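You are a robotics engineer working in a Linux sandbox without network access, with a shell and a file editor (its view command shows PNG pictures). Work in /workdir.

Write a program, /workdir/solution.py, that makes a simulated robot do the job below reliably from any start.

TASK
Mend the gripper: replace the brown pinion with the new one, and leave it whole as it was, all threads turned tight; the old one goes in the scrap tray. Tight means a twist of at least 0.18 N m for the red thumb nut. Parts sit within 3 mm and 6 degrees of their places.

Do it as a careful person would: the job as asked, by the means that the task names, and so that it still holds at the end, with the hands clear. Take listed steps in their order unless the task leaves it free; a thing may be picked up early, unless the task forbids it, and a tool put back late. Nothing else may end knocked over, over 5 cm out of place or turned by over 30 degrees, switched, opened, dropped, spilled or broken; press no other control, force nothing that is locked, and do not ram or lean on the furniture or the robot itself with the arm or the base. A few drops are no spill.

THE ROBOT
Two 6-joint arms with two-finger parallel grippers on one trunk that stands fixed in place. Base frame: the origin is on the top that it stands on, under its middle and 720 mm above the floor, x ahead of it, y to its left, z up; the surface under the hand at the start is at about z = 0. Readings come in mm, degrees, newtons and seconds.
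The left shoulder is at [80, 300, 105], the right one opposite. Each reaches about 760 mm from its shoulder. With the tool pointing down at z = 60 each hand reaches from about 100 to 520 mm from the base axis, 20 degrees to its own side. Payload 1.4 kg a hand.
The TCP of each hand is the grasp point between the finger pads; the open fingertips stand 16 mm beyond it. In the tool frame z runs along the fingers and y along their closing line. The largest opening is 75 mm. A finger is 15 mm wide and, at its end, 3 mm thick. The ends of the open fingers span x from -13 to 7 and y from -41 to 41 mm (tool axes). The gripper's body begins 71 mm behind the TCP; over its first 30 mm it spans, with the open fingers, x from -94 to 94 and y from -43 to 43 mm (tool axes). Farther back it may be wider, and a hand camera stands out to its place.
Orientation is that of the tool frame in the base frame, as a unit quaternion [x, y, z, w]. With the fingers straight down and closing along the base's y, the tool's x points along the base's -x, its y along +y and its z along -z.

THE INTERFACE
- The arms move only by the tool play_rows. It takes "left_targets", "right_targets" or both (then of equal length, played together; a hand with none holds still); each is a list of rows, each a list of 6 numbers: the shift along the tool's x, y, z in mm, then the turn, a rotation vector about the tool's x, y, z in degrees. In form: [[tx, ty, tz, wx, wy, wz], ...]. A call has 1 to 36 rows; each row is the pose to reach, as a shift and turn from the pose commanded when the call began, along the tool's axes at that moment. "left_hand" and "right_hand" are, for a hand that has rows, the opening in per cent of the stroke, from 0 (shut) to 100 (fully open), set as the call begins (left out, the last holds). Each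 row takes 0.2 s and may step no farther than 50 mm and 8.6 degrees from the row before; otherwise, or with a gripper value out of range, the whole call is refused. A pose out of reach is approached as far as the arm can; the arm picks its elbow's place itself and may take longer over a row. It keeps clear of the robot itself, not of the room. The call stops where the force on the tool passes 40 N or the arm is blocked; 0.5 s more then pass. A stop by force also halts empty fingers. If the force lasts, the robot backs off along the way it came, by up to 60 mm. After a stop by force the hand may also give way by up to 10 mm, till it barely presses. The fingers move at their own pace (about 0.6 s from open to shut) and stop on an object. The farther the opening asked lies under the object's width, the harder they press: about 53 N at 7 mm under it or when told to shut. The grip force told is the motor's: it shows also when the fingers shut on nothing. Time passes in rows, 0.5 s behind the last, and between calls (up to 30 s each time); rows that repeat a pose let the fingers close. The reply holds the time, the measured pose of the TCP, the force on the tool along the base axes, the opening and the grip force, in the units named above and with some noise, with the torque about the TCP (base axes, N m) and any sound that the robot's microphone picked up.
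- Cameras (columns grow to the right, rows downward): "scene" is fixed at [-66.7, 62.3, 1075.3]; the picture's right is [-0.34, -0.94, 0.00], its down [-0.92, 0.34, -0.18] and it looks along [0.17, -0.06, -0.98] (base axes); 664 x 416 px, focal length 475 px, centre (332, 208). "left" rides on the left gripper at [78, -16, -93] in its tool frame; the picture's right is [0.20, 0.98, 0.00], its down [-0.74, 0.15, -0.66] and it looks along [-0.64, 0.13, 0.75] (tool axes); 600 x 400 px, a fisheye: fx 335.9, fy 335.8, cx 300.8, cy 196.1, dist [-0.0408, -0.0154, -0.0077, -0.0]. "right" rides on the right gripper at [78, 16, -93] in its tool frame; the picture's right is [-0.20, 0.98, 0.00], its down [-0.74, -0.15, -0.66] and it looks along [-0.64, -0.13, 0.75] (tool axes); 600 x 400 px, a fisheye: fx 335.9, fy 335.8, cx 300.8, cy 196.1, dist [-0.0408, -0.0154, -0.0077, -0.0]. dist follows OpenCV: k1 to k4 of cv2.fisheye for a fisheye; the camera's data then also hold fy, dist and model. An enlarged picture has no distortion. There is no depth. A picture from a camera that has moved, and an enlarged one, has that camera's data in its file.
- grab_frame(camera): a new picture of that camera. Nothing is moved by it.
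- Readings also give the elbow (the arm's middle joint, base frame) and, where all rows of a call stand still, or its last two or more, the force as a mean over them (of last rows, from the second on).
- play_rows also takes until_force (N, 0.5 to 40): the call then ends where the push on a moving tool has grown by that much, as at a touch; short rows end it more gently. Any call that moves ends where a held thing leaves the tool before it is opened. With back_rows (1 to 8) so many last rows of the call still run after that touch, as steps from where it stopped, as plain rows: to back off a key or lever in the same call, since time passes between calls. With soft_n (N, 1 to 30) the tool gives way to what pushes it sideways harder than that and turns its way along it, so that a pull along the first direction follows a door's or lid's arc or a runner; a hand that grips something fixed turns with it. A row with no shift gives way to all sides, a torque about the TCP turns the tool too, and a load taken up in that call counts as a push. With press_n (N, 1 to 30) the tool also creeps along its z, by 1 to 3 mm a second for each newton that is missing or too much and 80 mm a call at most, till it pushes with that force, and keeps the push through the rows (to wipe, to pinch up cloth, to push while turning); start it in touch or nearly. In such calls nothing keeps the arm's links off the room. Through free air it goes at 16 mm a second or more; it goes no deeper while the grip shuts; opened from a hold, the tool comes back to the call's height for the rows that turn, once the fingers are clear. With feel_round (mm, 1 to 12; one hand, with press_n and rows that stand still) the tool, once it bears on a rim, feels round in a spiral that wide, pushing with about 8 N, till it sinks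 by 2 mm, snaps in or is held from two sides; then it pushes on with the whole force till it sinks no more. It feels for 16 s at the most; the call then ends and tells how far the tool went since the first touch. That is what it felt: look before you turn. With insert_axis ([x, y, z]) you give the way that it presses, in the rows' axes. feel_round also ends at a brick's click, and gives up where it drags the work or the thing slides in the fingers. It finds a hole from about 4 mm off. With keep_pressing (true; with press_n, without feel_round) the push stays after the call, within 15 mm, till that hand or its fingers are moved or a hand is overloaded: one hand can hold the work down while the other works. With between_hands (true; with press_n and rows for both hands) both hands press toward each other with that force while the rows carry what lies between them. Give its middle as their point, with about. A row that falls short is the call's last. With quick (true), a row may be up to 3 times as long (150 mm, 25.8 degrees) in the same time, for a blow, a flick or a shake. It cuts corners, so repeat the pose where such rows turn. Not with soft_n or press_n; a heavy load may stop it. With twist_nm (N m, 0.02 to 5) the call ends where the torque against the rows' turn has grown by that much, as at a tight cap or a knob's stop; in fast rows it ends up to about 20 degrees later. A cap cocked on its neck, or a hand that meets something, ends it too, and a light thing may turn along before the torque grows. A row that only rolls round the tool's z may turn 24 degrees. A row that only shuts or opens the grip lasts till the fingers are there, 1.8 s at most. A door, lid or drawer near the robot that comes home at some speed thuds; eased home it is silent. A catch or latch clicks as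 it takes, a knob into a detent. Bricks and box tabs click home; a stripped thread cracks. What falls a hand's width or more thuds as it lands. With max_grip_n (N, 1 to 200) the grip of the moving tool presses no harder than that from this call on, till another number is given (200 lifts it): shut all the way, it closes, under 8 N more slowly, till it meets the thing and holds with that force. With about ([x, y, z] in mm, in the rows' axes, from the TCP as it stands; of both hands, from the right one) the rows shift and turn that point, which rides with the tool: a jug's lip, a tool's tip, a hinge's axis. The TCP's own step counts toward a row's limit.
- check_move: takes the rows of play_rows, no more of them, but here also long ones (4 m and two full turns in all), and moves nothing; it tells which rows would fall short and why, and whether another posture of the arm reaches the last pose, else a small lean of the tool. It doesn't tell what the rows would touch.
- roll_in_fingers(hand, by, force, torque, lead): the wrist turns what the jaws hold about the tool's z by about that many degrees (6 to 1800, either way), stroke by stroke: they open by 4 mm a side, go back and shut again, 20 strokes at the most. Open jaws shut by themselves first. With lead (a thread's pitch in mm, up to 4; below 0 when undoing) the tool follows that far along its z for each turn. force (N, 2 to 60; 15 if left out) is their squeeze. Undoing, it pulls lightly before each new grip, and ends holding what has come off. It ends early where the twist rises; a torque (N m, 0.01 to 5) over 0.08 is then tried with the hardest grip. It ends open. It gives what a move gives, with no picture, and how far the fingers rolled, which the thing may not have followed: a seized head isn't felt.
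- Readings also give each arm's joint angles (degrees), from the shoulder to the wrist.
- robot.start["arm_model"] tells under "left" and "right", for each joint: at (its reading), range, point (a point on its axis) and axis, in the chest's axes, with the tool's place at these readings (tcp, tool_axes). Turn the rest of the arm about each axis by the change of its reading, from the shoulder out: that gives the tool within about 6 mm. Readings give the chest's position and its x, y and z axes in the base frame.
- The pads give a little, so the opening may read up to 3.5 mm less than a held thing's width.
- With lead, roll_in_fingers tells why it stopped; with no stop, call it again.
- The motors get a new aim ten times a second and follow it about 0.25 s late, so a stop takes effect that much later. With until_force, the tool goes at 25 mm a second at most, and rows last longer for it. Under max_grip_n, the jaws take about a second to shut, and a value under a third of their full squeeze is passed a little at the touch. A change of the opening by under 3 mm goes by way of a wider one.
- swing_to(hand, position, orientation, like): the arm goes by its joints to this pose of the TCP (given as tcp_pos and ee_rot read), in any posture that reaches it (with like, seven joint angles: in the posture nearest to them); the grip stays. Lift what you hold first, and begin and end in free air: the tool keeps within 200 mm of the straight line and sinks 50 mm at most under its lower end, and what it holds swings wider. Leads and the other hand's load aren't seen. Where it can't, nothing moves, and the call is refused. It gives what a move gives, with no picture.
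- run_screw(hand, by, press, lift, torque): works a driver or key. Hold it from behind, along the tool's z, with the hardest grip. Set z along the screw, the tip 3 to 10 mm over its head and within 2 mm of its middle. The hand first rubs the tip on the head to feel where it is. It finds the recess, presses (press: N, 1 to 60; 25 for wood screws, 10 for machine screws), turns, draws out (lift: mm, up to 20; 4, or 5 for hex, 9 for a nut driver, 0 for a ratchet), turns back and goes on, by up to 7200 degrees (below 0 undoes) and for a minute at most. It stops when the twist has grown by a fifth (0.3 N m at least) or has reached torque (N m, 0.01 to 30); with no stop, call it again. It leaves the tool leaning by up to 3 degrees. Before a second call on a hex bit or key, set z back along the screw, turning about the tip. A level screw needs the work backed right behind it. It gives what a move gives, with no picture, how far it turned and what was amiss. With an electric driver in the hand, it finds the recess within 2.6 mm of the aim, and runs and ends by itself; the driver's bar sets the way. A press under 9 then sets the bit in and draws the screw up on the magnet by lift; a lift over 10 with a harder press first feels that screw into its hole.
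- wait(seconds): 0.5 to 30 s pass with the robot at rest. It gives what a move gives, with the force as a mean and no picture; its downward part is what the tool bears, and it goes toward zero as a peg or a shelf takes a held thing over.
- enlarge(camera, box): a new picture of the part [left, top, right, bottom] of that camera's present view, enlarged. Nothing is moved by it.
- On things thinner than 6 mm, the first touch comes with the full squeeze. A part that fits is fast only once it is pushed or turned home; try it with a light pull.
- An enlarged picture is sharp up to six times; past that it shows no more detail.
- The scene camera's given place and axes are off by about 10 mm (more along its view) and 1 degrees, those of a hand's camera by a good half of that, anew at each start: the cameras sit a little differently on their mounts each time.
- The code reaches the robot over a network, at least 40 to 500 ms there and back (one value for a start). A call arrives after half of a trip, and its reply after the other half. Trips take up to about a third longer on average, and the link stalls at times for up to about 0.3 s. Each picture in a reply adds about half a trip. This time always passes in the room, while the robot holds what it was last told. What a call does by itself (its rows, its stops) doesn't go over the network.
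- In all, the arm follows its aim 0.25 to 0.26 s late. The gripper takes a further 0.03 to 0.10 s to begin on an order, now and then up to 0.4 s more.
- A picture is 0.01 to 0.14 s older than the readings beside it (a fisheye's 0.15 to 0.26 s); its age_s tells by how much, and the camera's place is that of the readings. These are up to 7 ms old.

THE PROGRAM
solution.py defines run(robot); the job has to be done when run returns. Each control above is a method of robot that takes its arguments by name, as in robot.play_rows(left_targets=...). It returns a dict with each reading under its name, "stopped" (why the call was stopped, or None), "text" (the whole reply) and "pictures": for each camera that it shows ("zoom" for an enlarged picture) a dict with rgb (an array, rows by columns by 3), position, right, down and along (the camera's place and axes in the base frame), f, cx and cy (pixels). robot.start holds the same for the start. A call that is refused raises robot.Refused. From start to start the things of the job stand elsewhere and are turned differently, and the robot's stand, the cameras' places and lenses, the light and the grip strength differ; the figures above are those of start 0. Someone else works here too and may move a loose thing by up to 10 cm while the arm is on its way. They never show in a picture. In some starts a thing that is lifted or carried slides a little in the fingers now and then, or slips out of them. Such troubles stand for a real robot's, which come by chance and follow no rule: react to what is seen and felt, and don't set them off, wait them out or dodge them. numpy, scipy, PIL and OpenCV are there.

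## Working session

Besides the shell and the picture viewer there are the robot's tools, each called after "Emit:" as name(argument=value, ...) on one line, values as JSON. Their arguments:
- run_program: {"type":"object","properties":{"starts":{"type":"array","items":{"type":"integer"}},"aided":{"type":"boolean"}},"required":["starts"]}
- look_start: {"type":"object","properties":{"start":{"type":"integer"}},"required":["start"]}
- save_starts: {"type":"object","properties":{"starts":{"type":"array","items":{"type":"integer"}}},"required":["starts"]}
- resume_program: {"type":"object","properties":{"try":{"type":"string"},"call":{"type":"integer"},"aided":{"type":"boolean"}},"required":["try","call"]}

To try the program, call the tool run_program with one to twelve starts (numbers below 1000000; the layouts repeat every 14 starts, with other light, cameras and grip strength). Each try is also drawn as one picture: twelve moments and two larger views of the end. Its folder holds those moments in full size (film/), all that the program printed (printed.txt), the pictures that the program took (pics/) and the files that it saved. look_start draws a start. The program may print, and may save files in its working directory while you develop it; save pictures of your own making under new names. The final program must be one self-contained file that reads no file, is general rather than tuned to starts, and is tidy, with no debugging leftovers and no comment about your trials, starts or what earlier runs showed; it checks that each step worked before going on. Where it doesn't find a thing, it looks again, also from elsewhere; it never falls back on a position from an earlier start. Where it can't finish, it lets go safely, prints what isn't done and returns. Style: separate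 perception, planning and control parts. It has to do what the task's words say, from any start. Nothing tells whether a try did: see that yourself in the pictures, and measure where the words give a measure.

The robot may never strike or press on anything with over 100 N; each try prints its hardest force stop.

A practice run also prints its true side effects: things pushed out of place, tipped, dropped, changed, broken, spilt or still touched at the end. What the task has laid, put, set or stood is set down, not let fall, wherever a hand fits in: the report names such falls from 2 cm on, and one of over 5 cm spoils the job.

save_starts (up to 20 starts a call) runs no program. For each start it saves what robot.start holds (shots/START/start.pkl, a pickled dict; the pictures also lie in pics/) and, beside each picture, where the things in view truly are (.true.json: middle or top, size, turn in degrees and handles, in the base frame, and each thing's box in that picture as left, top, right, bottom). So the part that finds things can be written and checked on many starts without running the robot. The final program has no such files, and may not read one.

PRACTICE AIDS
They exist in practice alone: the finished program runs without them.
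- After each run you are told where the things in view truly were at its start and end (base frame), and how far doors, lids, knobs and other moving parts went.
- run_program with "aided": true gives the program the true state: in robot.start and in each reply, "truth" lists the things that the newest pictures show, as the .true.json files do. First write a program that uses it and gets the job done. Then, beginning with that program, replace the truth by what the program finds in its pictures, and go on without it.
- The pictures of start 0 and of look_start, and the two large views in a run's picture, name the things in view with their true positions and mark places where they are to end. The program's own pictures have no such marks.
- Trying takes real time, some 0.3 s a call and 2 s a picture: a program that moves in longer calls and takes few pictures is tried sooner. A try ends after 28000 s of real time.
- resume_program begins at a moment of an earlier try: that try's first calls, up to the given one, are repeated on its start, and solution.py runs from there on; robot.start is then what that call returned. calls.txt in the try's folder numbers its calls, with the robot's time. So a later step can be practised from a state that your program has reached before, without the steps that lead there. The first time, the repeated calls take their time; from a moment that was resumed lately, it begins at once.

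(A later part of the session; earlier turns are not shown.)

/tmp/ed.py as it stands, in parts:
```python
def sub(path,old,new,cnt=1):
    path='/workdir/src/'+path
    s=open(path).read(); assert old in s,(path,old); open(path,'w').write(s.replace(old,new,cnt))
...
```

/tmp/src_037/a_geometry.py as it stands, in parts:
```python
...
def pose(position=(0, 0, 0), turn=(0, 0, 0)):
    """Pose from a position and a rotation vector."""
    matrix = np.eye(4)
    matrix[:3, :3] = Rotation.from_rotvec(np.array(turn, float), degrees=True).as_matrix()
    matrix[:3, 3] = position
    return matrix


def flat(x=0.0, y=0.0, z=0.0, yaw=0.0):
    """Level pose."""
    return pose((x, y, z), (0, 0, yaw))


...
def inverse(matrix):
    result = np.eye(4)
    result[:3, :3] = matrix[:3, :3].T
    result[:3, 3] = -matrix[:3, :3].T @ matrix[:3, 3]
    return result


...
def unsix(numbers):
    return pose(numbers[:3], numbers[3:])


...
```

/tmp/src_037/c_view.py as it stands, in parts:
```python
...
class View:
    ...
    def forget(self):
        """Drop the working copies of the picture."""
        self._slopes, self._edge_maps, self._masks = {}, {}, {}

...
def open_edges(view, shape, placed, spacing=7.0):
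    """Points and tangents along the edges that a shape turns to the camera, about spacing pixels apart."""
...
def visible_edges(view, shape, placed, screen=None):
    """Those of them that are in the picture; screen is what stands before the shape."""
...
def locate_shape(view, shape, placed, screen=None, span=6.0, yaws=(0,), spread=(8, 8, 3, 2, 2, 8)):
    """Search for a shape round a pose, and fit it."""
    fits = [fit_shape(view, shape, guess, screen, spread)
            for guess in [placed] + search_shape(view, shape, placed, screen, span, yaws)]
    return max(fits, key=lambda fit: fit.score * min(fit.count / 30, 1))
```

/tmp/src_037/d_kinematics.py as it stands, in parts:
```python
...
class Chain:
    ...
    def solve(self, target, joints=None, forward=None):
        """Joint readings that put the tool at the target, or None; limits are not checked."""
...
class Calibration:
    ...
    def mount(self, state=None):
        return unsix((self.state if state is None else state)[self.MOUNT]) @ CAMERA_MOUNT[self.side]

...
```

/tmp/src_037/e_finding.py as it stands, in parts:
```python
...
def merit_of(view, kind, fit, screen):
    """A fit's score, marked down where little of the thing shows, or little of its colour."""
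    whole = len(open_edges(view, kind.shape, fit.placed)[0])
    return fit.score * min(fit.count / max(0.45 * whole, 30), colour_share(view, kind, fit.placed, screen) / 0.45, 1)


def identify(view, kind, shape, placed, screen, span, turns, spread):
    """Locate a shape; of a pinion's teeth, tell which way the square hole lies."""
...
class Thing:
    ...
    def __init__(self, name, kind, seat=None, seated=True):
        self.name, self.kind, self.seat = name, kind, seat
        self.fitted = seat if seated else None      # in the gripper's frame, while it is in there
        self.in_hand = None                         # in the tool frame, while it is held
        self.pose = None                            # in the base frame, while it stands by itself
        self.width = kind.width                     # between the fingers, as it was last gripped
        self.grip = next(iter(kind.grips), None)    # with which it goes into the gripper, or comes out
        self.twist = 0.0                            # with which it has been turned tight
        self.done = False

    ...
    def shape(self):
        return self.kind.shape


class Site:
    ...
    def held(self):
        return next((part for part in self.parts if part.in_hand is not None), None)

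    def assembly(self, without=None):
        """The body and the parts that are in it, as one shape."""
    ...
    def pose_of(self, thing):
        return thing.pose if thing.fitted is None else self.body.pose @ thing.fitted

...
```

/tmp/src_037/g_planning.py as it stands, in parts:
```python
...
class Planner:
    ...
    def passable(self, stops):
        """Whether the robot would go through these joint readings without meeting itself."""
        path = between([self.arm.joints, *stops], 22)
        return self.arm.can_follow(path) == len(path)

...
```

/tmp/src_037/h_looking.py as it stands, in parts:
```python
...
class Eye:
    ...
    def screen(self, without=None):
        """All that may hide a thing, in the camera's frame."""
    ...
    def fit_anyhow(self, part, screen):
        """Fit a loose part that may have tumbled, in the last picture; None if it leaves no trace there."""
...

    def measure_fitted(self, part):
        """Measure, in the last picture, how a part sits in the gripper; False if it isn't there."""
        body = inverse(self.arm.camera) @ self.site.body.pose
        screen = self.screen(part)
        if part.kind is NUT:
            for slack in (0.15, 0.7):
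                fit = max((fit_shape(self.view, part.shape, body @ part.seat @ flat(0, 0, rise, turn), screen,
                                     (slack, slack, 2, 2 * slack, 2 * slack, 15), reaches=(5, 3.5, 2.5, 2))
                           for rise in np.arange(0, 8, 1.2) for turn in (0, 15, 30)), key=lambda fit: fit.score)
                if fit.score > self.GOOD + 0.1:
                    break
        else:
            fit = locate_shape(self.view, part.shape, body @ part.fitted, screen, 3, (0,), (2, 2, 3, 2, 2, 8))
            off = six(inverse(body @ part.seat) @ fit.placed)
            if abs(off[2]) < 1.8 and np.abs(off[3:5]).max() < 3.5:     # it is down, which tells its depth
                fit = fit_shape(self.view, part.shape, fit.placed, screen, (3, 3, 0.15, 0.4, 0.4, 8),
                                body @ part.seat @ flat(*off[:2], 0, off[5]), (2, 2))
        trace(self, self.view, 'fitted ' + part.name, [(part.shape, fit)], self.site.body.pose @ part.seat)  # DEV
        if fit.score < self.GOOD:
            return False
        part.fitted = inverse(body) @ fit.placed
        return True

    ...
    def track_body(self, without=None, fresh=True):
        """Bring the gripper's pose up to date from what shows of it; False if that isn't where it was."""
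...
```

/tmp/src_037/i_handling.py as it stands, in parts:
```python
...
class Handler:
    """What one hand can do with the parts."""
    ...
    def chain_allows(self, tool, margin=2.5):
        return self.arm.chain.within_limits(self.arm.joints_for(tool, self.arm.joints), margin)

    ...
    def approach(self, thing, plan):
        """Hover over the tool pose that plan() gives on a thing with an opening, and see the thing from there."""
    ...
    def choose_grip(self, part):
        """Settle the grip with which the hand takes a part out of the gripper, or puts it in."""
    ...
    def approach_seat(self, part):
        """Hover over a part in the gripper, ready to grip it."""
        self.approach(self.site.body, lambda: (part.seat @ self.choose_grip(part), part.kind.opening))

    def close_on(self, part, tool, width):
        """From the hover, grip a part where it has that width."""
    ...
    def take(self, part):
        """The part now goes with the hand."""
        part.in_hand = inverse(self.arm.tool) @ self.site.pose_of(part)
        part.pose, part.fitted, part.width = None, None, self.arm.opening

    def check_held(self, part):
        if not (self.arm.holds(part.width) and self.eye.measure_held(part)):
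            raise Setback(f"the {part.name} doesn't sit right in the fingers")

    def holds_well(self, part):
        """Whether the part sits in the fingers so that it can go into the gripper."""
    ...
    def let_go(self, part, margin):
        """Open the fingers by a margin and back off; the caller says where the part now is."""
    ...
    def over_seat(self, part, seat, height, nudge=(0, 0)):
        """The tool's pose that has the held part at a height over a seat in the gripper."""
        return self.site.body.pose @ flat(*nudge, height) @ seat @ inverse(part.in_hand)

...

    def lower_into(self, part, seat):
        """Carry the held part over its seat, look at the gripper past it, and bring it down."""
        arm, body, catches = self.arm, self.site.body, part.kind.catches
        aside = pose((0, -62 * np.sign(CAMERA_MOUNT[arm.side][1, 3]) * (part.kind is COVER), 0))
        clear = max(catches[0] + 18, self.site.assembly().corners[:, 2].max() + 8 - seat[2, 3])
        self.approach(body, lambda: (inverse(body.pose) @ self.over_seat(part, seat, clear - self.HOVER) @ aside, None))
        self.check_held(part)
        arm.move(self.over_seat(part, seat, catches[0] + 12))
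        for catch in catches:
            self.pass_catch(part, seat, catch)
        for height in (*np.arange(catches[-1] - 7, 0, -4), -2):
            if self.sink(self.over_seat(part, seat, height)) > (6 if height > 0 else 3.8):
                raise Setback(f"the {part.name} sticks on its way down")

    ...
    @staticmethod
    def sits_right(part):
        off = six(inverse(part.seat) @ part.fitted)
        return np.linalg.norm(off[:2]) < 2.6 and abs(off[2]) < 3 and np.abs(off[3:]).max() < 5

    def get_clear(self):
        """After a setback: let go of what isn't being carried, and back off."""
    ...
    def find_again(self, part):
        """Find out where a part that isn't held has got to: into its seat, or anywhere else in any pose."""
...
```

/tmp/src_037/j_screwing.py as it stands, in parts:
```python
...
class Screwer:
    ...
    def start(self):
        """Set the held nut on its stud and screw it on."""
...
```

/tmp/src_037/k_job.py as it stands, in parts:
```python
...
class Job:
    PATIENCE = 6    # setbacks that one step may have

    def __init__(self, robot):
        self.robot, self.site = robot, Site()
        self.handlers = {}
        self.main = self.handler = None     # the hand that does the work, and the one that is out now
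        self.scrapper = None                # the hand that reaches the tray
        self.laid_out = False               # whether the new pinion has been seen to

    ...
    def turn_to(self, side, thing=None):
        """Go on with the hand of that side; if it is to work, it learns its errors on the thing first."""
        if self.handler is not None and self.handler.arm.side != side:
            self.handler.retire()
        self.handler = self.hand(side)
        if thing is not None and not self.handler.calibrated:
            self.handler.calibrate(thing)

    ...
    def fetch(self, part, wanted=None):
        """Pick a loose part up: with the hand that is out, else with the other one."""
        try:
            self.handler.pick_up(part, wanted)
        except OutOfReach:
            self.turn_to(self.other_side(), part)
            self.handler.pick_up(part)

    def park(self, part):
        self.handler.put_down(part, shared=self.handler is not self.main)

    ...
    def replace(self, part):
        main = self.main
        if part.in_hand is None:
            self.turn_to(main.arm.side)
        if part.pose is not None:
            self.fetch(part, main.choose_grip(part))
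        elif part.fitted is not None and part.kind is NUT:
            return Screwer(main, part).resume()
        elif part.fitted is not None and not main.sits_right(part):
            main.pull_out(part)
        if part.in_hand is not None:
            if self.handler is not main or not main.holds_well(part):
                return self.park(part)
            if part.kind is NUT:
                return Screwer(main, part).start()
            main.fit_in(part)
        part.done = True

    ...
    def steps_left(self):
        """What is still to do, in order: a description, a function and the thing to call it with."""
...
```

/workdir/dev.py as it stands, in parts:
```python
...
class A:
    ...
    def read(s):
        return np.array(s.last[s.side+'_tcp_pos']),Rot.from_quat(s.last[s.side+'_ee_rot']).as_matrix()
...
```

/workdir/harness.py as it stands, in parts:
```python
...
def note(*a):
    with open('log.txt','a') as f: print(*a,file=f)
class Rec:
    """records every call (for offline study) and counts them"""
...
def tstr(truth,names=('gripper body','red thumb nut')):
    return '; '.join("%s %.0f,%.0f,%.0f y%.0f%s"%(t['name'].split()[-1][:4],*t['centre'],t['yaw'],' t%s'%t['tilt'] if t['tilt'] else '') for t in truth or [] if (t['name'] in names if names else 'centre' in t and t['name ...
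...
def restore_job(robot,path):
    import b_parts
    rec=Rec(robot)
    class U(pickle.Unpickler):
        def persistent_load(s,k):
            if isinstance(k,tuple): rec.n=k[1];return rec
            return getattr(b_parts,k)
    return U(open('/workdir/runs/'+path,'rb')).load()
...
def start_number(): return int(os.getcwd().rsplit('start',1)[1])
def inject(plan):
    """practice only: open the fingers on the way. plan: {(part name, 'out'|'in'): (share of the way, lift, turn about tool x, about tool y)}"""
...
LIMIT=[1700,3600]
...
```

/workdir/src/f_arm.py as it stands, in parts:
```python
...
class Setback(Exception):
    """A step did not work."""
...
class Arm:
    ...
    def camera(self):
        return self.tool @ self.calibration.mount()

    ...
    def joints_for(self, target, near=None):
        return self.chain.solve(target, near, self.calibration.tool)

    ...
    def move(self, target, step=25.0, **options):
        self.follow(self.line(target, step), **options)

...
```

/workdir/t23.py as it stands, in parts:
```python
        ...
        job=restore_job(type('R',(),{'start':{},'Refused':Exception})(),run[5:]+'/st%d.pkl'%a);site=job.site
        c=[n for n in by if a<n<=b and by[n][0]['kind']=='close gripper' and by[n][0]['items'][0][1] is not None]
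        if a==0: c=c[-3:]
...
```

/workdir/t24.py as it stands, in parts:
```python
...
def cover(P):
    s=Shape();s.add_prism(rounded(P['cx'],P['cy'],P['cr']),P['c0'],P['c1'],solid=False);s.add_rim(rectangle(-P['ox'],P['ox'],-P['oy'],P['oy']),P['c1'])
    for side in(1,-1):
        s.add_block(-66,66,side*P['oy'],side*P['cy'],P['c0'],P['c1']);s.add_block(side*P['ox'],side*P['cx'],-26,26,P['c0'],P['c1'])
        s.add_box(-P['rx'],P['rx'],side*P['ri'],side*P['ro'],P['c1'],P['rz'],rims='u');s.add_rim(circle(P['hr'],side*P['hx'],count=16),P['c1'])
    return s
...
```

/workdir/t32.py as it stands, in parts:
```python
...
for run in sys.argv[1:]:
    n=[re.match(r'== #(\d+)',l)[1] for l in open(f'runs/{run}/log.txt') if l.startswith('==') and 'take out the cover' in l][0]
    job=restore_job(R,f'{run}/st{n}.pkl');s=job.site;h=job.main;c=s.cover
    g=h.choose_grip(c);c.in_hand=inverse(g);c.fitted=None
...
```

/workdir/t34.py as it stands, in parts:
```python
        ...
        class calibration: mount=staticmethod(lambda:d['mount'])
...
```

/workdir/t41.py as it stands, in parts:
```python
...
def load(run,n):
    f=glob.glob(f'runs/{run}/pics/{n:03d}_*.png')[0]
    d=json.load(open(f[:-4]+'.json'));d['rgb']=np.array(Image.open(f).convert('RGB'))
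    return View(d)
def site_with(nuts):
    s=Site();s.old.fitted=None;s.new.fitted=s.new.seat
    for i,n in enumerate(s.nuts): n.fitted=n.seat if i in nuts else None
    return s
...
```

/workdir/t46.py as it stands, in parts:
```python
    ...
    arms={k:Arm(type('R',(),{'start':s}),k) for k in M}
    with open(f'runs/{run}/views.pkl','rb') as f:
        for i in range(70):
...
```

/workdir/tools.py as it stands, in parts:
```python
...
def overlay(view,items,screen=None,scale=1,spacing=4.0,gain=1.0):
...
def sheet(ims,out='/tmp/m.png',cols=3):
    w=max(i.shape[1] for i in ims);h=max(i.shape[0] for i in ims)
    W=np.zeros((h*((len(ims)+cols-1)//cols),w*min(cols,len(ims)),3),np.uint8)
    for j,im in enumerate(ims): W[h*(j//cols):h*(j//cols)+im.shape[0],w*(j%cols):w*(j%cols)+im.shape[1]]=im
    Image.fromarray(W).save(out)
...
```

```bash
cd /workdir && cat > t47.py <<'EOF'
"check of the parts already in, in the approach picture of each fit"
from t41 import *
import re
def check(job,d,held,hd):
    site=job.site;h=job.main;arm=h.arm;eye=h.eye
    arm.joints=d['joints'];arm.opening=d['w']
    cam=arm.camera;eye.view=d['view'];site.body.pose=cam@d['items'][0][1]
    held.pose=None;held.in_hand=arm.calibration.mount()@hd['items'][0][1]
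    out=[]
    for p in (site.new,*site.jaws,site.cover):
        if p.done and p.fitted is not None:
            if held.kind is NUT and p.kind is not COVER: continue
            body=inverse(cam)@site.body.pose;screen=eye.screen(p)
            fit=locate_shape(eye.view,p.shape,body@p.fitted,screen,3,(0,),(2,2,3,2,2,8))
            n0=len(open_edges(eye.view,p.shape,body@p.fitted)[0])
            out.append('%s s%.2f n%d/%d %s'%(p.name[-3:],fit.score,fit.count,n0,np.round(six(inverse(body@p.seat)@fit.placed),1)))
    return out
for run in sys.argv[1:]:
    cps=[(int(m[1]),m[2]) for m in re.finditer(r'== #(\d+) .*?mem\d+ (put in the [a-z ]+) \|',open(f'runs/{run}/log.txt').read())]
    D=[]
    with open(f'runs/{run}/views.pkl','rb') as f:
        while True:
            try: d=pickle.load(f)
            except EOFError: break
            if d['n']>cps[0][0] and d['kind'].startswith(('close gripper','held')): d['view'].forget();D.append(d)
    for (n,label),(n2,_) in zip(cps,cps[1:]+[(9999,0)]):
        job=restore_job(type('R',(),{'start':{},'Refused':0}),f'{run}/st{n}.pkl')
        steps=job.steps_left();held=steps[0][2]
        for d,hd in zip(D,D[1:]):
            if n<d['n']<n2 and d['kind']=='close gripper' and hd['kind'].startswith('held') and hd['n']==d['n']+1 and held.kind is not NEW_PINION:
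                print(run[-3:],d['n'],label[11:],'|',' | '.join(check(job,d,held,hd)).replace('  ',' '));break
EOF
(python t47.py 036_start112 036_start116 036_start122 036_start123 036_start137 036_start140 > /tmp/a.txt 2>&1 &) ; python t47.py 036_start114 036_start124 036_start128 036_start136 036_start138 036_start110 >/tmp/b.txt 2>&1; sleep 5; cat /tmp/a.txt /tmp/b.txt | sed 's/  */ /g' | cut -c1-200; rm -f log.txt views.pkl
```

```text
112 480 jaw | ion s0.89 n181/188 [-0.2 -0.1 0.7 0. -0.1 0.7]
112 549 jaw | ion s0.69 n24/175 [-0. -0.1 -0.1 0. -0. -3.1] | jaw s0.78 n90/177 [ 0.8 -0. 0. -0. 0.4 -0.3]
112 592 cover | ion s0.86 n110/188 [-0.1 -0. -0.1 -0.4 -0.3 -1.2] | jaw s0.93 n130/170 [-0.5 0. -0.2 -0.2 0. -0. ] | jaw s0.82 n126/229 [ 0.7 0.2 -0. 0.1 -0. -0.1]
112 644 thumb nut | ver s0.74 n285/472 [-0.7 0.3 0.2 -0.2 0.1 0. ]
112 821 thumb nut | ver s0.66 n358/666 [-0.5 0.3 -0.4 0.1 -0.8 0.1]
116 420 jaw | ion s0.84 n196/193 [-0.4 0.2 0.8 0.2 0.3 0. ]
116 457 jaw | ion s0.84 n172/199 [ 0. 0.1 0.9 0.1 0.2 -0.7] | jaw s0.84 n125/151 [ 0.6 0.1 -0. -0.4 -0.2 -0.1]
116 492 cover | ion s0.85 n98/179 [-0.1 0.2 0.3 0.4 0.5 -0.8] | jaw s0.80 n122/210 [ 0.1 0.1 0.4 0.2 -0.1 -0.1] | jaw s0.92 n124/157 [ 0.5 0.2 -0. -0.2 -0.1 -0.2]
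116 533 thumb nut | ver s0.88 n332/387 [ 0.3 -0.7 0.2 -0. 0.5 0.1]
116 682 thumb nut | ver s0.82 n282/340 [ 0.1 -0.7 0. -0.4 -0.2 -0.2]
122 403 jaw | ion s0.89 n194/194 [ 0. -0.2 0.7 -0.3 -0.1 -0.1]
122 442 jaw | ion s0.73 n43/170 [-0.1 -0.2 0.1 -0. 0.2 -0.6] | jaw s0.87 n50/173 [-0.1 -0.4 0.3 0.2 0. -0.2]
122 479 cover | ion s0.86 n101/194 [ 0.2 -0.1 -0. -0.2 -0.3 -1.1] | jaw s0.90 n135/170 [ 0.7 0.2 -0.1 -0.2 0.1 0. ] | jaw s0.82 n135/228 [ 0. -0.3 0.4 0.1 -0.1 -0.1]
122 520 thumb nut | ver s0.71 n273/384 [ 0. 0.7 0. 0. -0.1 0.1]
122 677 thumb nut | ver s0.83 n245/332 [ 0.4 -0.7 -2.2 -1.2 -1. 0.9]
123 417 jaw | ion s0.87 n50/166 [ 0. 0.2 0.3 0. -0.1 -0.1]
123 455 jaw | ion s0.90 n114/188 [-0.1 0.1 0. -0.5 -0.1 0.2] | jaw s0.88 n135/172 [-0.4 -0.5 -0.4 0. 0.1 -0.6]
123 490 cover | ion s0.90 n86/171 [-0.1 0.1 -0.4 -0.2 0.3 -0.9] | jaw s0.91 n151/176 [ 0.4 0.1 -0.1 -0.2 -0.1 -0.1] | jaw s0.94 n79/199 [-0.3 -0.7 -0.4 -0. 0. -0.6]
123 529 thumb nut | ver s0.94 n338/391 [ 0.2 -0.1 -0.2 0.1 0.2 -0.1]
123 674 thumb nut | ver s0.87 n293/350 [ 0.1 0.4 0.7 0.7 0.4 -0.2]
137 417 jaw | ion s0.90 n42/164 [ 0. -0. 0.3 0.2 0.1 -0.2]
137 454 jaw | ion s0.91 n122/183 [ 0. 0. 0.2 -0.1 0. 0.3] | jaw s0.87 n127/167 [-0.6 -0.3 -0.1 -0.1 0. -0.1]
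137 494 cover | ion s0.84 n100/182 [-0.1 0.2 -0.2 -0.1 0.4 -1.6] | jaw s0.88 n158/186 [ 0.7 0.2 -0.2 -0.2 0.1 0.2] | jaw s0.94 n84/207 [ 0. -0.2 -0.6 -0.1 -0.3 0.4]
137 533 thumb nut | ver s0.94 n328/393 [ 0.4 0.7 -0.1 0.1 0.6 -0.1]
137 682 thumb nut | ver s0.91 n255/344 [ 0.4 0.5 -0.5 0.1 0.4 -0.1]
140 439 jaw | ion s0.00 n7/172 [ 0.2 -0.1 0. -0. 0. -0.4]
140 480 jaw | ion s0.89 n129/182 [ 0.1 -0. 0.3 0.1 0.4 -0.5] | jaw s0.92 n96/112 [-0.1 0.2 0.4 -0.2 0.2 0.2]
140 519 cover | ion s0.88 n106/188 [ 0.2 -0.1 0.2 0.4 0.3 -0.9] | jaw s0.83 n167/229 [-0.3 -0.7 -0.5 -0.1 0.3 -0.2] | jaw s0.90 n138/170 [ 0. 0.2 0.1 -0.2 0.1 0.3]
140 555 thumb nut | ver s0.72 n344/507 [ 0.7 -0.1 -0.3 1.4 0.3 -0.1]
140 725 thumb nut | ver s0.81 n214/412 [ 0.5 -0.3 -0.1 -0.1 0.1 -0.1]
114 399 jaw | ion s0.92 n147/184 [-0.2 -0.1 0.3 0.3 -0.1 -0.3]
114 435 jaw | ion s0.85 n33/174 [-0.1 0. 0.2 0.3 0. -2.8] | jaw s0.88 n45/177 [ 0.6 0.2 0.1 -0.1 -0.3 -0.1]
114 474 cover | ion s0.86 n110/191 [ 0.1 -0. -0.1 -0.1 -0.2 -2.8] | jaw s0.85 n143/173 [ 0.9 0.1 -0.3 -0.2 0.1 -0.1] | jaw s0.81 n134/231 [ 0. 0.1 -0.6 -0.1 0.4 -0.1]
114 516 thumb nut | ver s0.89 n192/424 [ 1. 0.1 -0.4 -0. -0.1 0.2]
114 674 thumb nut | ver s0.81 n330/568 [ 0.7 0.1 -0. -0.5 0.2 0.1]
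124 440 jaw | ion s0.77 n81/167 [ 0.7 0. 1. -0.1 0.4 -0.1]
124 477 jaw | ion s0.83 n118/182 [ 0.2 -0. 0.9 -0.3 -0.1 -0.1] | jaw s0.84 n136/140 [-0.3 -0. 0.2 -0. 0.1 0. ]
124 514 cover | ion s0.81 n108/190 [ 0.2 0. 0.6 -0.2 0.7 -2.7] | jaw s0.87 n177/197 [ 0.9 0.2 -0.1 -0.1 0.2 -0. ] | jaw s0.90 n91/221 [ 0.2 -0.2 -0.3 -0.3 -0.4 0.2]
124 566 thumb nut | ver s0.83 n356/403 [ 0.5 0.5 1.3 0.7 0.5 -0.2]
124 723 thumb nut | ver s0.86 n321/376 [ 0.3 0.6 1.2 0.8 -0.1 -0. ]
128 422 jaw | ion s0.88 n193/194 [-0.1 -0.2 1. -0.1 -0.1 -0.2]
128 463 jaw | ion s0.71 n55/167 [-0. -0.2 0. -0.1 0.1 0.1] | jaw s0.83 n52/168 [-0.5 0.4 0.1 0.1 0.2 0.1]
128 500 cover | ion s0.82 n96/172 [ 0.3 -0.2 -0.1 -0.5 -0.6 -1.3] | jaw s0.87 n125/154 [ 0.3 -0.4 0.2 -0.2 0. -0.4] | jaw s0.76 n118/206 [-0.2 0.2 0.6 -0.2 -0.1 0.2]
128 542 thumb nut | ver s0.79 n218/432 [ 0.3 0.4 0.2 -0.2 -0. 0.1]
128 694 thumb nut | ver s0.80 n391/568 [ 0.6 0.2 -0.4 -1.5 -0.2 0.3]
136 404 jaw | ion s0.90 n158/184 [-0.1 -0.2 0.5 -0.1 -0.1 0. ]
136 439 jaw | ion s0.66 n15/179 [-0.1 -0.3 -0.1 -0.1 0. -1. ] | jaw s0.90 n58/178 [-0. 0.1 0.3 0.1 -0. -0.2]
136 491 cover | ion s0.84 n113/193 [ 0. -0.3 0.3 -0.2 -0.2 -0.8] | jaw s0.91 n136/174 [-0. -0. 0. -0.2 0.1 0.2] | jaw s0.85 n165/234 [-0.6 -0. -0.6 -0. 0.4 -0.1]
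136 531 thumb nut | ver s0.73 n261/372 [-0.6 0.4 0.1 -0.3 -0.2 0.1]
136 700 thumb nut | ver s0.84 n282/392 [-0.4 0.2 -0.4 -0.9 -0.3 0.1]
138 434 jaw | ion s0.88 n149/184 [-0.3 0.1 0.9 0. -0.2 0.1]
138 472 jaw | ion s0.71 n56/172 [-0.2 -0. 0.6 0.1 -0.4 -2.7] | jaw s0.89 n106/172 [1.3 0.1 0.5 0.1 0. 0.1]
138 508 cover | ion s0.83 n112/185 [-0.4 -0. 0.6 0.1 -0.2 -1.1] | jaw s0.91 n87/215 [-0.5 0. -0. -0.2 0. -0. ] | jaw s0.90 n180/193 [ 0.8 0.3 0.1 -0.2 -0. 0.3]
138 549 thumb nut | ver s0.87 n319/380 [-0.5 -0.1 0.1 -0.5 0.1 -0.3]
138 703 thumb nut | ver s0.83 n336/396 [-0.5 -0.1 0. -0.5 -0.1 -0.4]
110 436 jaw | ion s0.82 n61/168 [ 0.5 0.2 0.6 -0.2 -0. -0. ]
110 485 jaw | ion s0.90 n103/186 [-0. 0.2 0.3 -0.2 0.1 -1.1] | jaw s0.90 n129/167 [-0.2 -0.6 -0.1 -0.1 0.1 -0.5]
110 523 cover | ion s0.83 n101/182 [-0.2 0.2 -0.1 -0.2 0.3 -0.9] | jaw s0.90 n175/188 [-0.4 0.2 0.2 -0.2 -0.1 0.2] | jaw s0.93 n89/211 [-0.2 -0.7 -0. -0.2 0.1 -0.6]
110 559 thumb nut | ver s0.88 n351/429 [ 0.2 0.4 -0.1 0.2 0.2 -0. ]
110 714 thumb nut | ver s0.90 n312/369 [ 0.4 0.5 0.2 0.4 -0. 0. ]
```

```bash
cd /workdir && python - <<'EOF'
import sys;sys.path.insert(0,'/tmp')
from ed import *
sub('i_handling.py','''        self.approach(body, lambda: (inverse(body.pose) @ self.over_seat(part, seat, clear - self.HOVER) @ aside, None))
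        self.check_held(part)
''','''        self.approach(body, lambda: (inverse(body.pose) @ self.over_seat(part, seat, clear - self.HOVER) @ aside, None))
        if part.kind is not NUT:
            self.check_jaws()
        self.check_held(part)
''')
sub('i_handling.py','''    def lower_into(self, part, seat):
''','''    def check_jaws(self):
        """See, in the last picture, that the jaws that were put in still sit right; any other is to be done again."""
        shifted = [jaw for jaw in self.site.jaws if jaw.done and self.eye.in_view(jaw)
                   and not (self.eye.measure_fitted(jaw) and self.sits_right(jaw, 1.3))]
        for jaw in shifted:
            jaw.done = False
        if shifted:
            raise Setback("a jaw has shifted in the gripper")

    def lower_into(self, part, seat):
''')
sub('i_handling.py','''    def sits_right(part):
        off = six(inverse(part.seat) @ part.fitted)
''','''    def sits_right(part, leniency=1.0):
        off = six(inverse(part.seat) @ part.fitted) / leniency
''')
sub('h_looking.py','''    def measure_fitted(self, part):
''','''    def in_view(self, part):
        """Whether enough of a part should show in the last picture to measure it."""
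        placed = inverse(self.arm.camera) @ self.site.pose_of(part)
        return len(visible_edges(self.view, part.shape, placed, self.screen(part))[0]) > 40

    def measure_fitted(self, part):
''')
sub('k_job.py','''            self.turn_to(main.arm.side)
        if part.pose is not None:
            self.fetch(part, main.choose_grip(part))
''','''            self.turn_to(main.arm.side)
        if part.fitted is not None and part.kind is JAW:
            main.find_again(part)
        if part.pose is not None:
            self.fetch(part, main.choose_grip(part))
''')
EOF
sed -n '/^class Traces/,$p' src/e_finding.py
```

```text
class Traces:
    """What a picture shows of a part that may lie anyhow. Points and poses are in the camera's frame."""

    TURNS = Rotation.random(4000, random_state=1).as_matrix().astype(np.float32)

    def __init__(self, site, part, view, camera, hand):
        self.site, self.kind, self.view, self.camera, self.hand = site, part.kind, view, camera, hand
        others = [(thing.kind.tints, thing.shape.placed(site.pose_of(thing)))
                  for thing in (site.body, site.tray, *site.parts)
                  if thing is not part and (thing.pose is not None or thing.fitted is not None)]
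        if site.leaflet is not None:    # its lower margin is blank
            others += [(("grey", "light"), LEAFLET.placed(site.leaflet)),
                       (COLOURS, LEAFLET.placed(site.leaflet @ flat(20, 0, 40)))]
        self.open = cv2.dilate(site.bare.astype(np.uint8), site.disc(0 if "grey" in part.kind.tints else 45)) > 0
        others = [(colours, shape.placed(inverse(camera))) for colours, shape in others]
        self.alike = {colour: sum((shape for colours, shape in others if colour in colours), Shape())
                      for colour in part.kind.tints}

    def evidence(self, points):
        """For each point, how much the picture speaks for (1) or against (-1) the part's being before it."""
        view, eye = self.view, np.zeros(3)
        drop = np.minimum(points @ self.camera[2, :3], -1e-3)
        ground = points * (-self.camera[2, 3] / drop)[:, None]
        values = np.where(view.shows("bench", points), -1.0, -0.1)
        for colour, alike in self.alike.items():
            own = view.shows(colour, points)
            news = self.open[self.site.cells(apply(self.camera, ground[own]))] & ~alike.hides(eye, ground[own], 3.0)
            values[own] = np.maximum(values[own], news)
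        return values * (view.contains(view.project(points)) & ~self.hand.hides(eye, points, 1.5))

    def place(self, last, reach):
        """Where, within reach of its last place, the most of the part shows: a level pose; None if too little does."""
        site, kind = self.site, self.kind
        near = np.linalg.norm(site.grid - last[:2, 3], axis=2) < reach + kind.radius
        found = np.zeros(site.CELLS, np.float32)
        found[near] = self.evidence(apply(inverse(self.camera), at_height(site.grid[near], kind.middle[2]))) > 0
        density = cv2.GaussianBlur(morphed(found, cv2.MORPH_OPEN, 2), (0, 0), 0.6 * kind.radius / site.CELL)
        cell = np.unravel_index(np.argmax(density), site.CELLS)
        note('   traces %.2f' % density[cell], site.grid[cell])  # DEV
        return flat(*site.grid[cell]) if density[cell] > 0.1 else None

    def outlines(self, middle, turns, cells):
        """For each turn, where near middle the part's outline covers the most evidence, and how much that is."""
        kind, frame, far = self.kind, facing(middle, middle), np.linalg.norm(middle)
        cell, half, shift = kind.radius / cells, int(1.2 * cells), 10
        side = 2 * half + 1
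        marks = (np.stack(np.indices((side + 2 * shift,) * 2), -1).reshape(-1, 2) - half - shift) * cell
        field = self.evidence(apply(frame, at_height(marks, 0))).reshape(side + 2 * shift, -1).astype(np.float32)
        windows = np.lib.stride_tricks.sliding_window_view(field, (side, side)).reshape(-1, side * side)
        points, scores = (kind.filling - kind.middle).astype(np.float32), []
        for some in np.array_split(frame[:3, :3].T.astype(np.float32) @ turns, len(turns) // 200 + 1):
            x, y, z = (some @ points.T).transpose(1, 0, 2)
            row, column = (np.clip(np.rint(u * far / (far + z) / cell), -half, half).astype(int) + half for u in (x, y))
            covered = np.zeros((len(some), side * side), np.float32)
            np.put_along_axis(covered, row * side + column, 1, 1)
            scores.append(covered @ windows.T)
        scores = np.vstack(scores)
        shifts = (np.stack(np.unravel_index(scores.argmax(1), (2 * shift + 1,) * 2), 1) - shift) * cell
        poses = np.tile(np.eye(4), (len(turns), 1, 1))
        poses[:, :3, :3], poses[:, :3, 3] = turns, apply(frame, at_height(shifts, 0)) - turns @ kind.middle
        return poses, scores.max(1) * cell ** 2

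    def guesses(self, middle, most=10):
        """Poses that are unlike each other and worth a fit, for the part's middle at about that place."""
        turns = self.TURNS
        if self.kind not in (NUT, JAW):     # of a flat part, the face that shows is taken for the top
            turns = turns[turns[:, :, 2] @ middle < 0]
        poses, scores = self.outlines(middle, turns, 12)
        found = []
        for placed in poses[np.argsort(-scores)[:150]]:
            if all(angle_between(self.kind.nearest(placed, other), other) > 22 for other in found):
                found.append(placed)
            if len(found) == most:
                break
        return found

    def fit(self, guesses, screen):
        """The best fit from these guesses, by its edges and its colour."""
        view, kind = self.view, self.kind
        stencil, fits = view.stencil(kind.tints), []
        for placed in guesses:
            fits.append(fit_shape(view, kind.shape, placed, screen, (8,) * 6))
            for reaches in ((40, 25), (16, 10, 7)):
                outline = contour(view, kind.shape, placed, screen)
                placed = fit_shape(stencil, outline, placed, spread=(25,) * 6, reaches=reaches).placed
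            fits.append(fit_shape(view, kind.shape, placed, screen, (8,) * 6))
        fits.sort(key=lambda fit: merit_of(view, kind, fit, screen))
        fits = [identify(view, kind, kind.shape, fit.placed, screen, 3, (-15, 0, 15), (6, 6, 6, 8, 8, 8))
                for fit in fits[-3:]]
        return max(fits, key=lambda fit: merit_of(view, kind, fit, screen))
```

```bash
cd /workdir && cat > t48.py <<'EOF'
"149: does the check flag the tilted jaw, and is its pose found?"
from t41 import *
run='037_start149';start=pickle.load(open('shots/149/start.pkl','rb'));ims=[]
for n in (694,750,832,900):
    s=site_with([]);s.cover.fitted=None;s.bare[:]=True
    arm=Arm(type('R',(),{'start':start,'n':n,'truth':None}),'right');arm.opening=45
    h=Handler(arm,s);v=h.eye.view=load(run,n);arm._read_picture=None
    arm.joints=arm.chain.solve(v.given@inverse(CAMERA_MOUNT['right']))
    s.cover.in_hand=inverse(COVER.grips[0]);s.body.pose=flat(121,-475,0,-167)
    g=inverse(arm.camera)@s.body.pose;sc=h.eye.screen(s.body);shape=s.assembly()
    f=max((locate_shape(v,shape,g@pose((0,0,dz),(rx,ry,0)),sc,25,range(-12,13,4),(12,12,12,4,4,8)) for dz in (-10,0,10) for rx,ry in ((0,0),(4,0),(-4,0),(0,4),(0,-4))),key=lambda f:f.score)
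    s.body.pose=arm.camera@f.placed
    for j in s.jaws: j.done=True
    try: h.check_jaws()
    except Setback as e: print(n,'body %.2f'%f.score,e,[j.done for j in s.jaws])
    items=[]
    for j in s.jaws:
        if not j.done:
            j.pose,j.fitted=s.body.pose@j.seat,None;sc=h.eye.screen(j)
            a=identify(v,JAW,j.shape,inverse(arm.camera)@j.pose,sc,35,(-10,-5,0,5,10),(8,8,5,2,2,8));b=h.eye.fit_anyhow(j,sc)
            for q in (a,b): print('   merit %.2f'%merit_of(v,JAW,q,sc),six(inverse(f.placed@j.seat)@q.placed))
            items.append((j.shape,max((a,b),key=lambda q:merit_of(v,JAW,q,sc)).placed))
    im=overlay(v,items,sc,gain=1.2);k=300/max(im.shape[:2]);ims.append(cv2.resize(im,None,fx=k,fy=k,interpolation=cv2.INTER_AREA))
sheet(ims,'/tmp/m.png',4)
EOF
python t48.py; rm -f log.txt views.pkl
```

```text
694 body 0.61 a jaw has shifted in the gripper [False, True]
   merit 0.39 [ 0.04 -4.14 -5.59  1.36 -1.2   1.82]
   merit 0.81 [-0.92  1.93 -2.09 16.88  6.59 -0.92]
750 body 0.57 a jaw has shifted in the gripper [False, True]
   merit 0.21 [26.31 15.92 -0.64  0.13 -0.07  4.04]
   merit 0.82 [-1.89  4.12 -3.09 27.51 11.28 -2.71]
832 body 0.64 a jaw has shifted in the gripper [False, True]
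   merit 0.36 [19.71 -0.26  1.03 -0.33 -0.04 -3.29]
   merit 0.77 [ 5.13 11.97 -7.95 53.92  9.56 -5.79]
900 body 0.66 a jaw has shifted in the gripper [False, True]
   merit 0.40 [19.94  0.75  1.35 -0.83 -0.07  1.62]
   merit 0.78 [ 5.07 12.48 -7.82 55.29 10.2  -5.81]
```

```bash
cd /workdir && python - <<'EOF'
import sys;sys.path.insert(0,'/tmp')
from ed import *
sub('e_finding.py','''        self.twist = 0.0                            # with which it has been turned tight
''','''        self.tries = 0                              # to put it in, since it was last gripped
        self.twist = 0.0                            # with which it has been turned tight
''')
sub('i_handling.py','''        part.pose, part.fitted, part.width = None, None, self.arm.opening
''','''        part.pose, part.fitted, part.width, part.tries = None, None, self.arm.opening, 0
''')
sub('i_handling.py','''        arm.move(self.over_seat(part, seat, catches[0] + 12))
''','''        part.tries += 1
        arm.move(self.over_seat(part, seat, catches[0] + 12))
''')
sub('k_job.py','''            if self.handler is not main or not main.holds_well(part):
                return self.park(part)
''','''            if self.handler is not main or part.tries > 1 or not main.holds_well(part):
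                return self.park(part)      # to be taken afresh
''')
sub('k_job.py','PATIENCE = 6 ','PATIENCE = 8 ')
EOF
cat >> harness.py <<'EOF'
def inject_tilt(which,after,off):
    """practice only: once jaw `after` is in, take jaw `which` and leave it displaced by off, unknown to the program"""
    import k_job as K
    plain=K.Handler.fit_in;todo=[1]
    def fit_in(self,part):
        plain(self,part);site,arm=self.site,self.arm
        if part is not site.jaws[after] or not todo: return
        todo.clear();jaw=site.jaws[which]
        try:
            self.approach_seat(jaw);self.close_on(jaw,site.pose_of(jaw)@jaw.grip,jaw.kind.width)
            for k,lift in ((1,2),(.6,2),(.3,2)):
                t=K.pose((0,0,lift))@site.body.pose@jaw.seat@K.unsix(np.array(off)*k)@jaw.grip
                if self.chain_allows(t) and self.planner.passable([arm.joints_for(t,arm.joints)]):
                    arm.move(t,2,free=False);break
            note('   TILT',which,k,tstr(arm.robot.truth,('yellow jaw',)))
            self.let_go(jaw,10);self.eye.track_body(jaw)
            note('   TILTED',tstr(arm.robot.truth,('yellow jaw',)))
        except K.Setback as e: note('   TILT failed',e);self.get_clear()
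    K.Handler.fit_in=fit_in
LIMIT[:]=[1900,4200]
EOF
cat > stub_tilt.py <<'EOF'
import sys; sys.path.insert(0,'/workdir')
from harness import *
import k_job
N,C,J,O,P='thumb nut','cover','jaw','brown pinion','new pinion'
TILTS={163:(0,0,(-1,2,-2,18,6.6,-1)),155:(1,0,(-1.9,4.1,-3,28,11,-2.7)),158:(1,1,(-1,2,-2,20,6.6,-1)),164:(0,0,(8,0,-2,0,0,0)),
       160:(0,0,(0,3,-4,38,8,0))}
DROPS={161:{(C,'in'):(1,0,0,0)},156:{(C,'in'):(.85,0,0,0)},157:{(C,'in'):(.95,0,8,8)},159:{(C,'in'):(.7,0,0,0),(J,'in'):(1,0,0,0)}}
def run(robot):
    n=start_number()
    if n in TILTS: inject_tilt(*TILTS[n])
    if n in DROPS: inject(dict(DROPS[n]))
    k_job.run(Rec(robot))
EOF
cp stub_tilt.py solution.py; python -c "
import sys;sys.path.insert(0,'/workdir')
import solution"; cat ev.sh; rm -rf runs/03[0-5]_*/views.pkl; df -h /workdir | tail -1
```

```text
#!/bin/bash
# ev.sh PREFIX : events of a batch
for d in runs/$1*; do echo "--- ${d#runs/}"; grep -h '!!\|DROP\|Traceback' $d/log.txt | cut -d'|' -f1,2 | sed 's/(the readings.*//; s/!! setback//' | cut -c1-130 | uniq -c | sed 's/^ *//'; done
/dev/vda        252G   30G   52G  37% /
```

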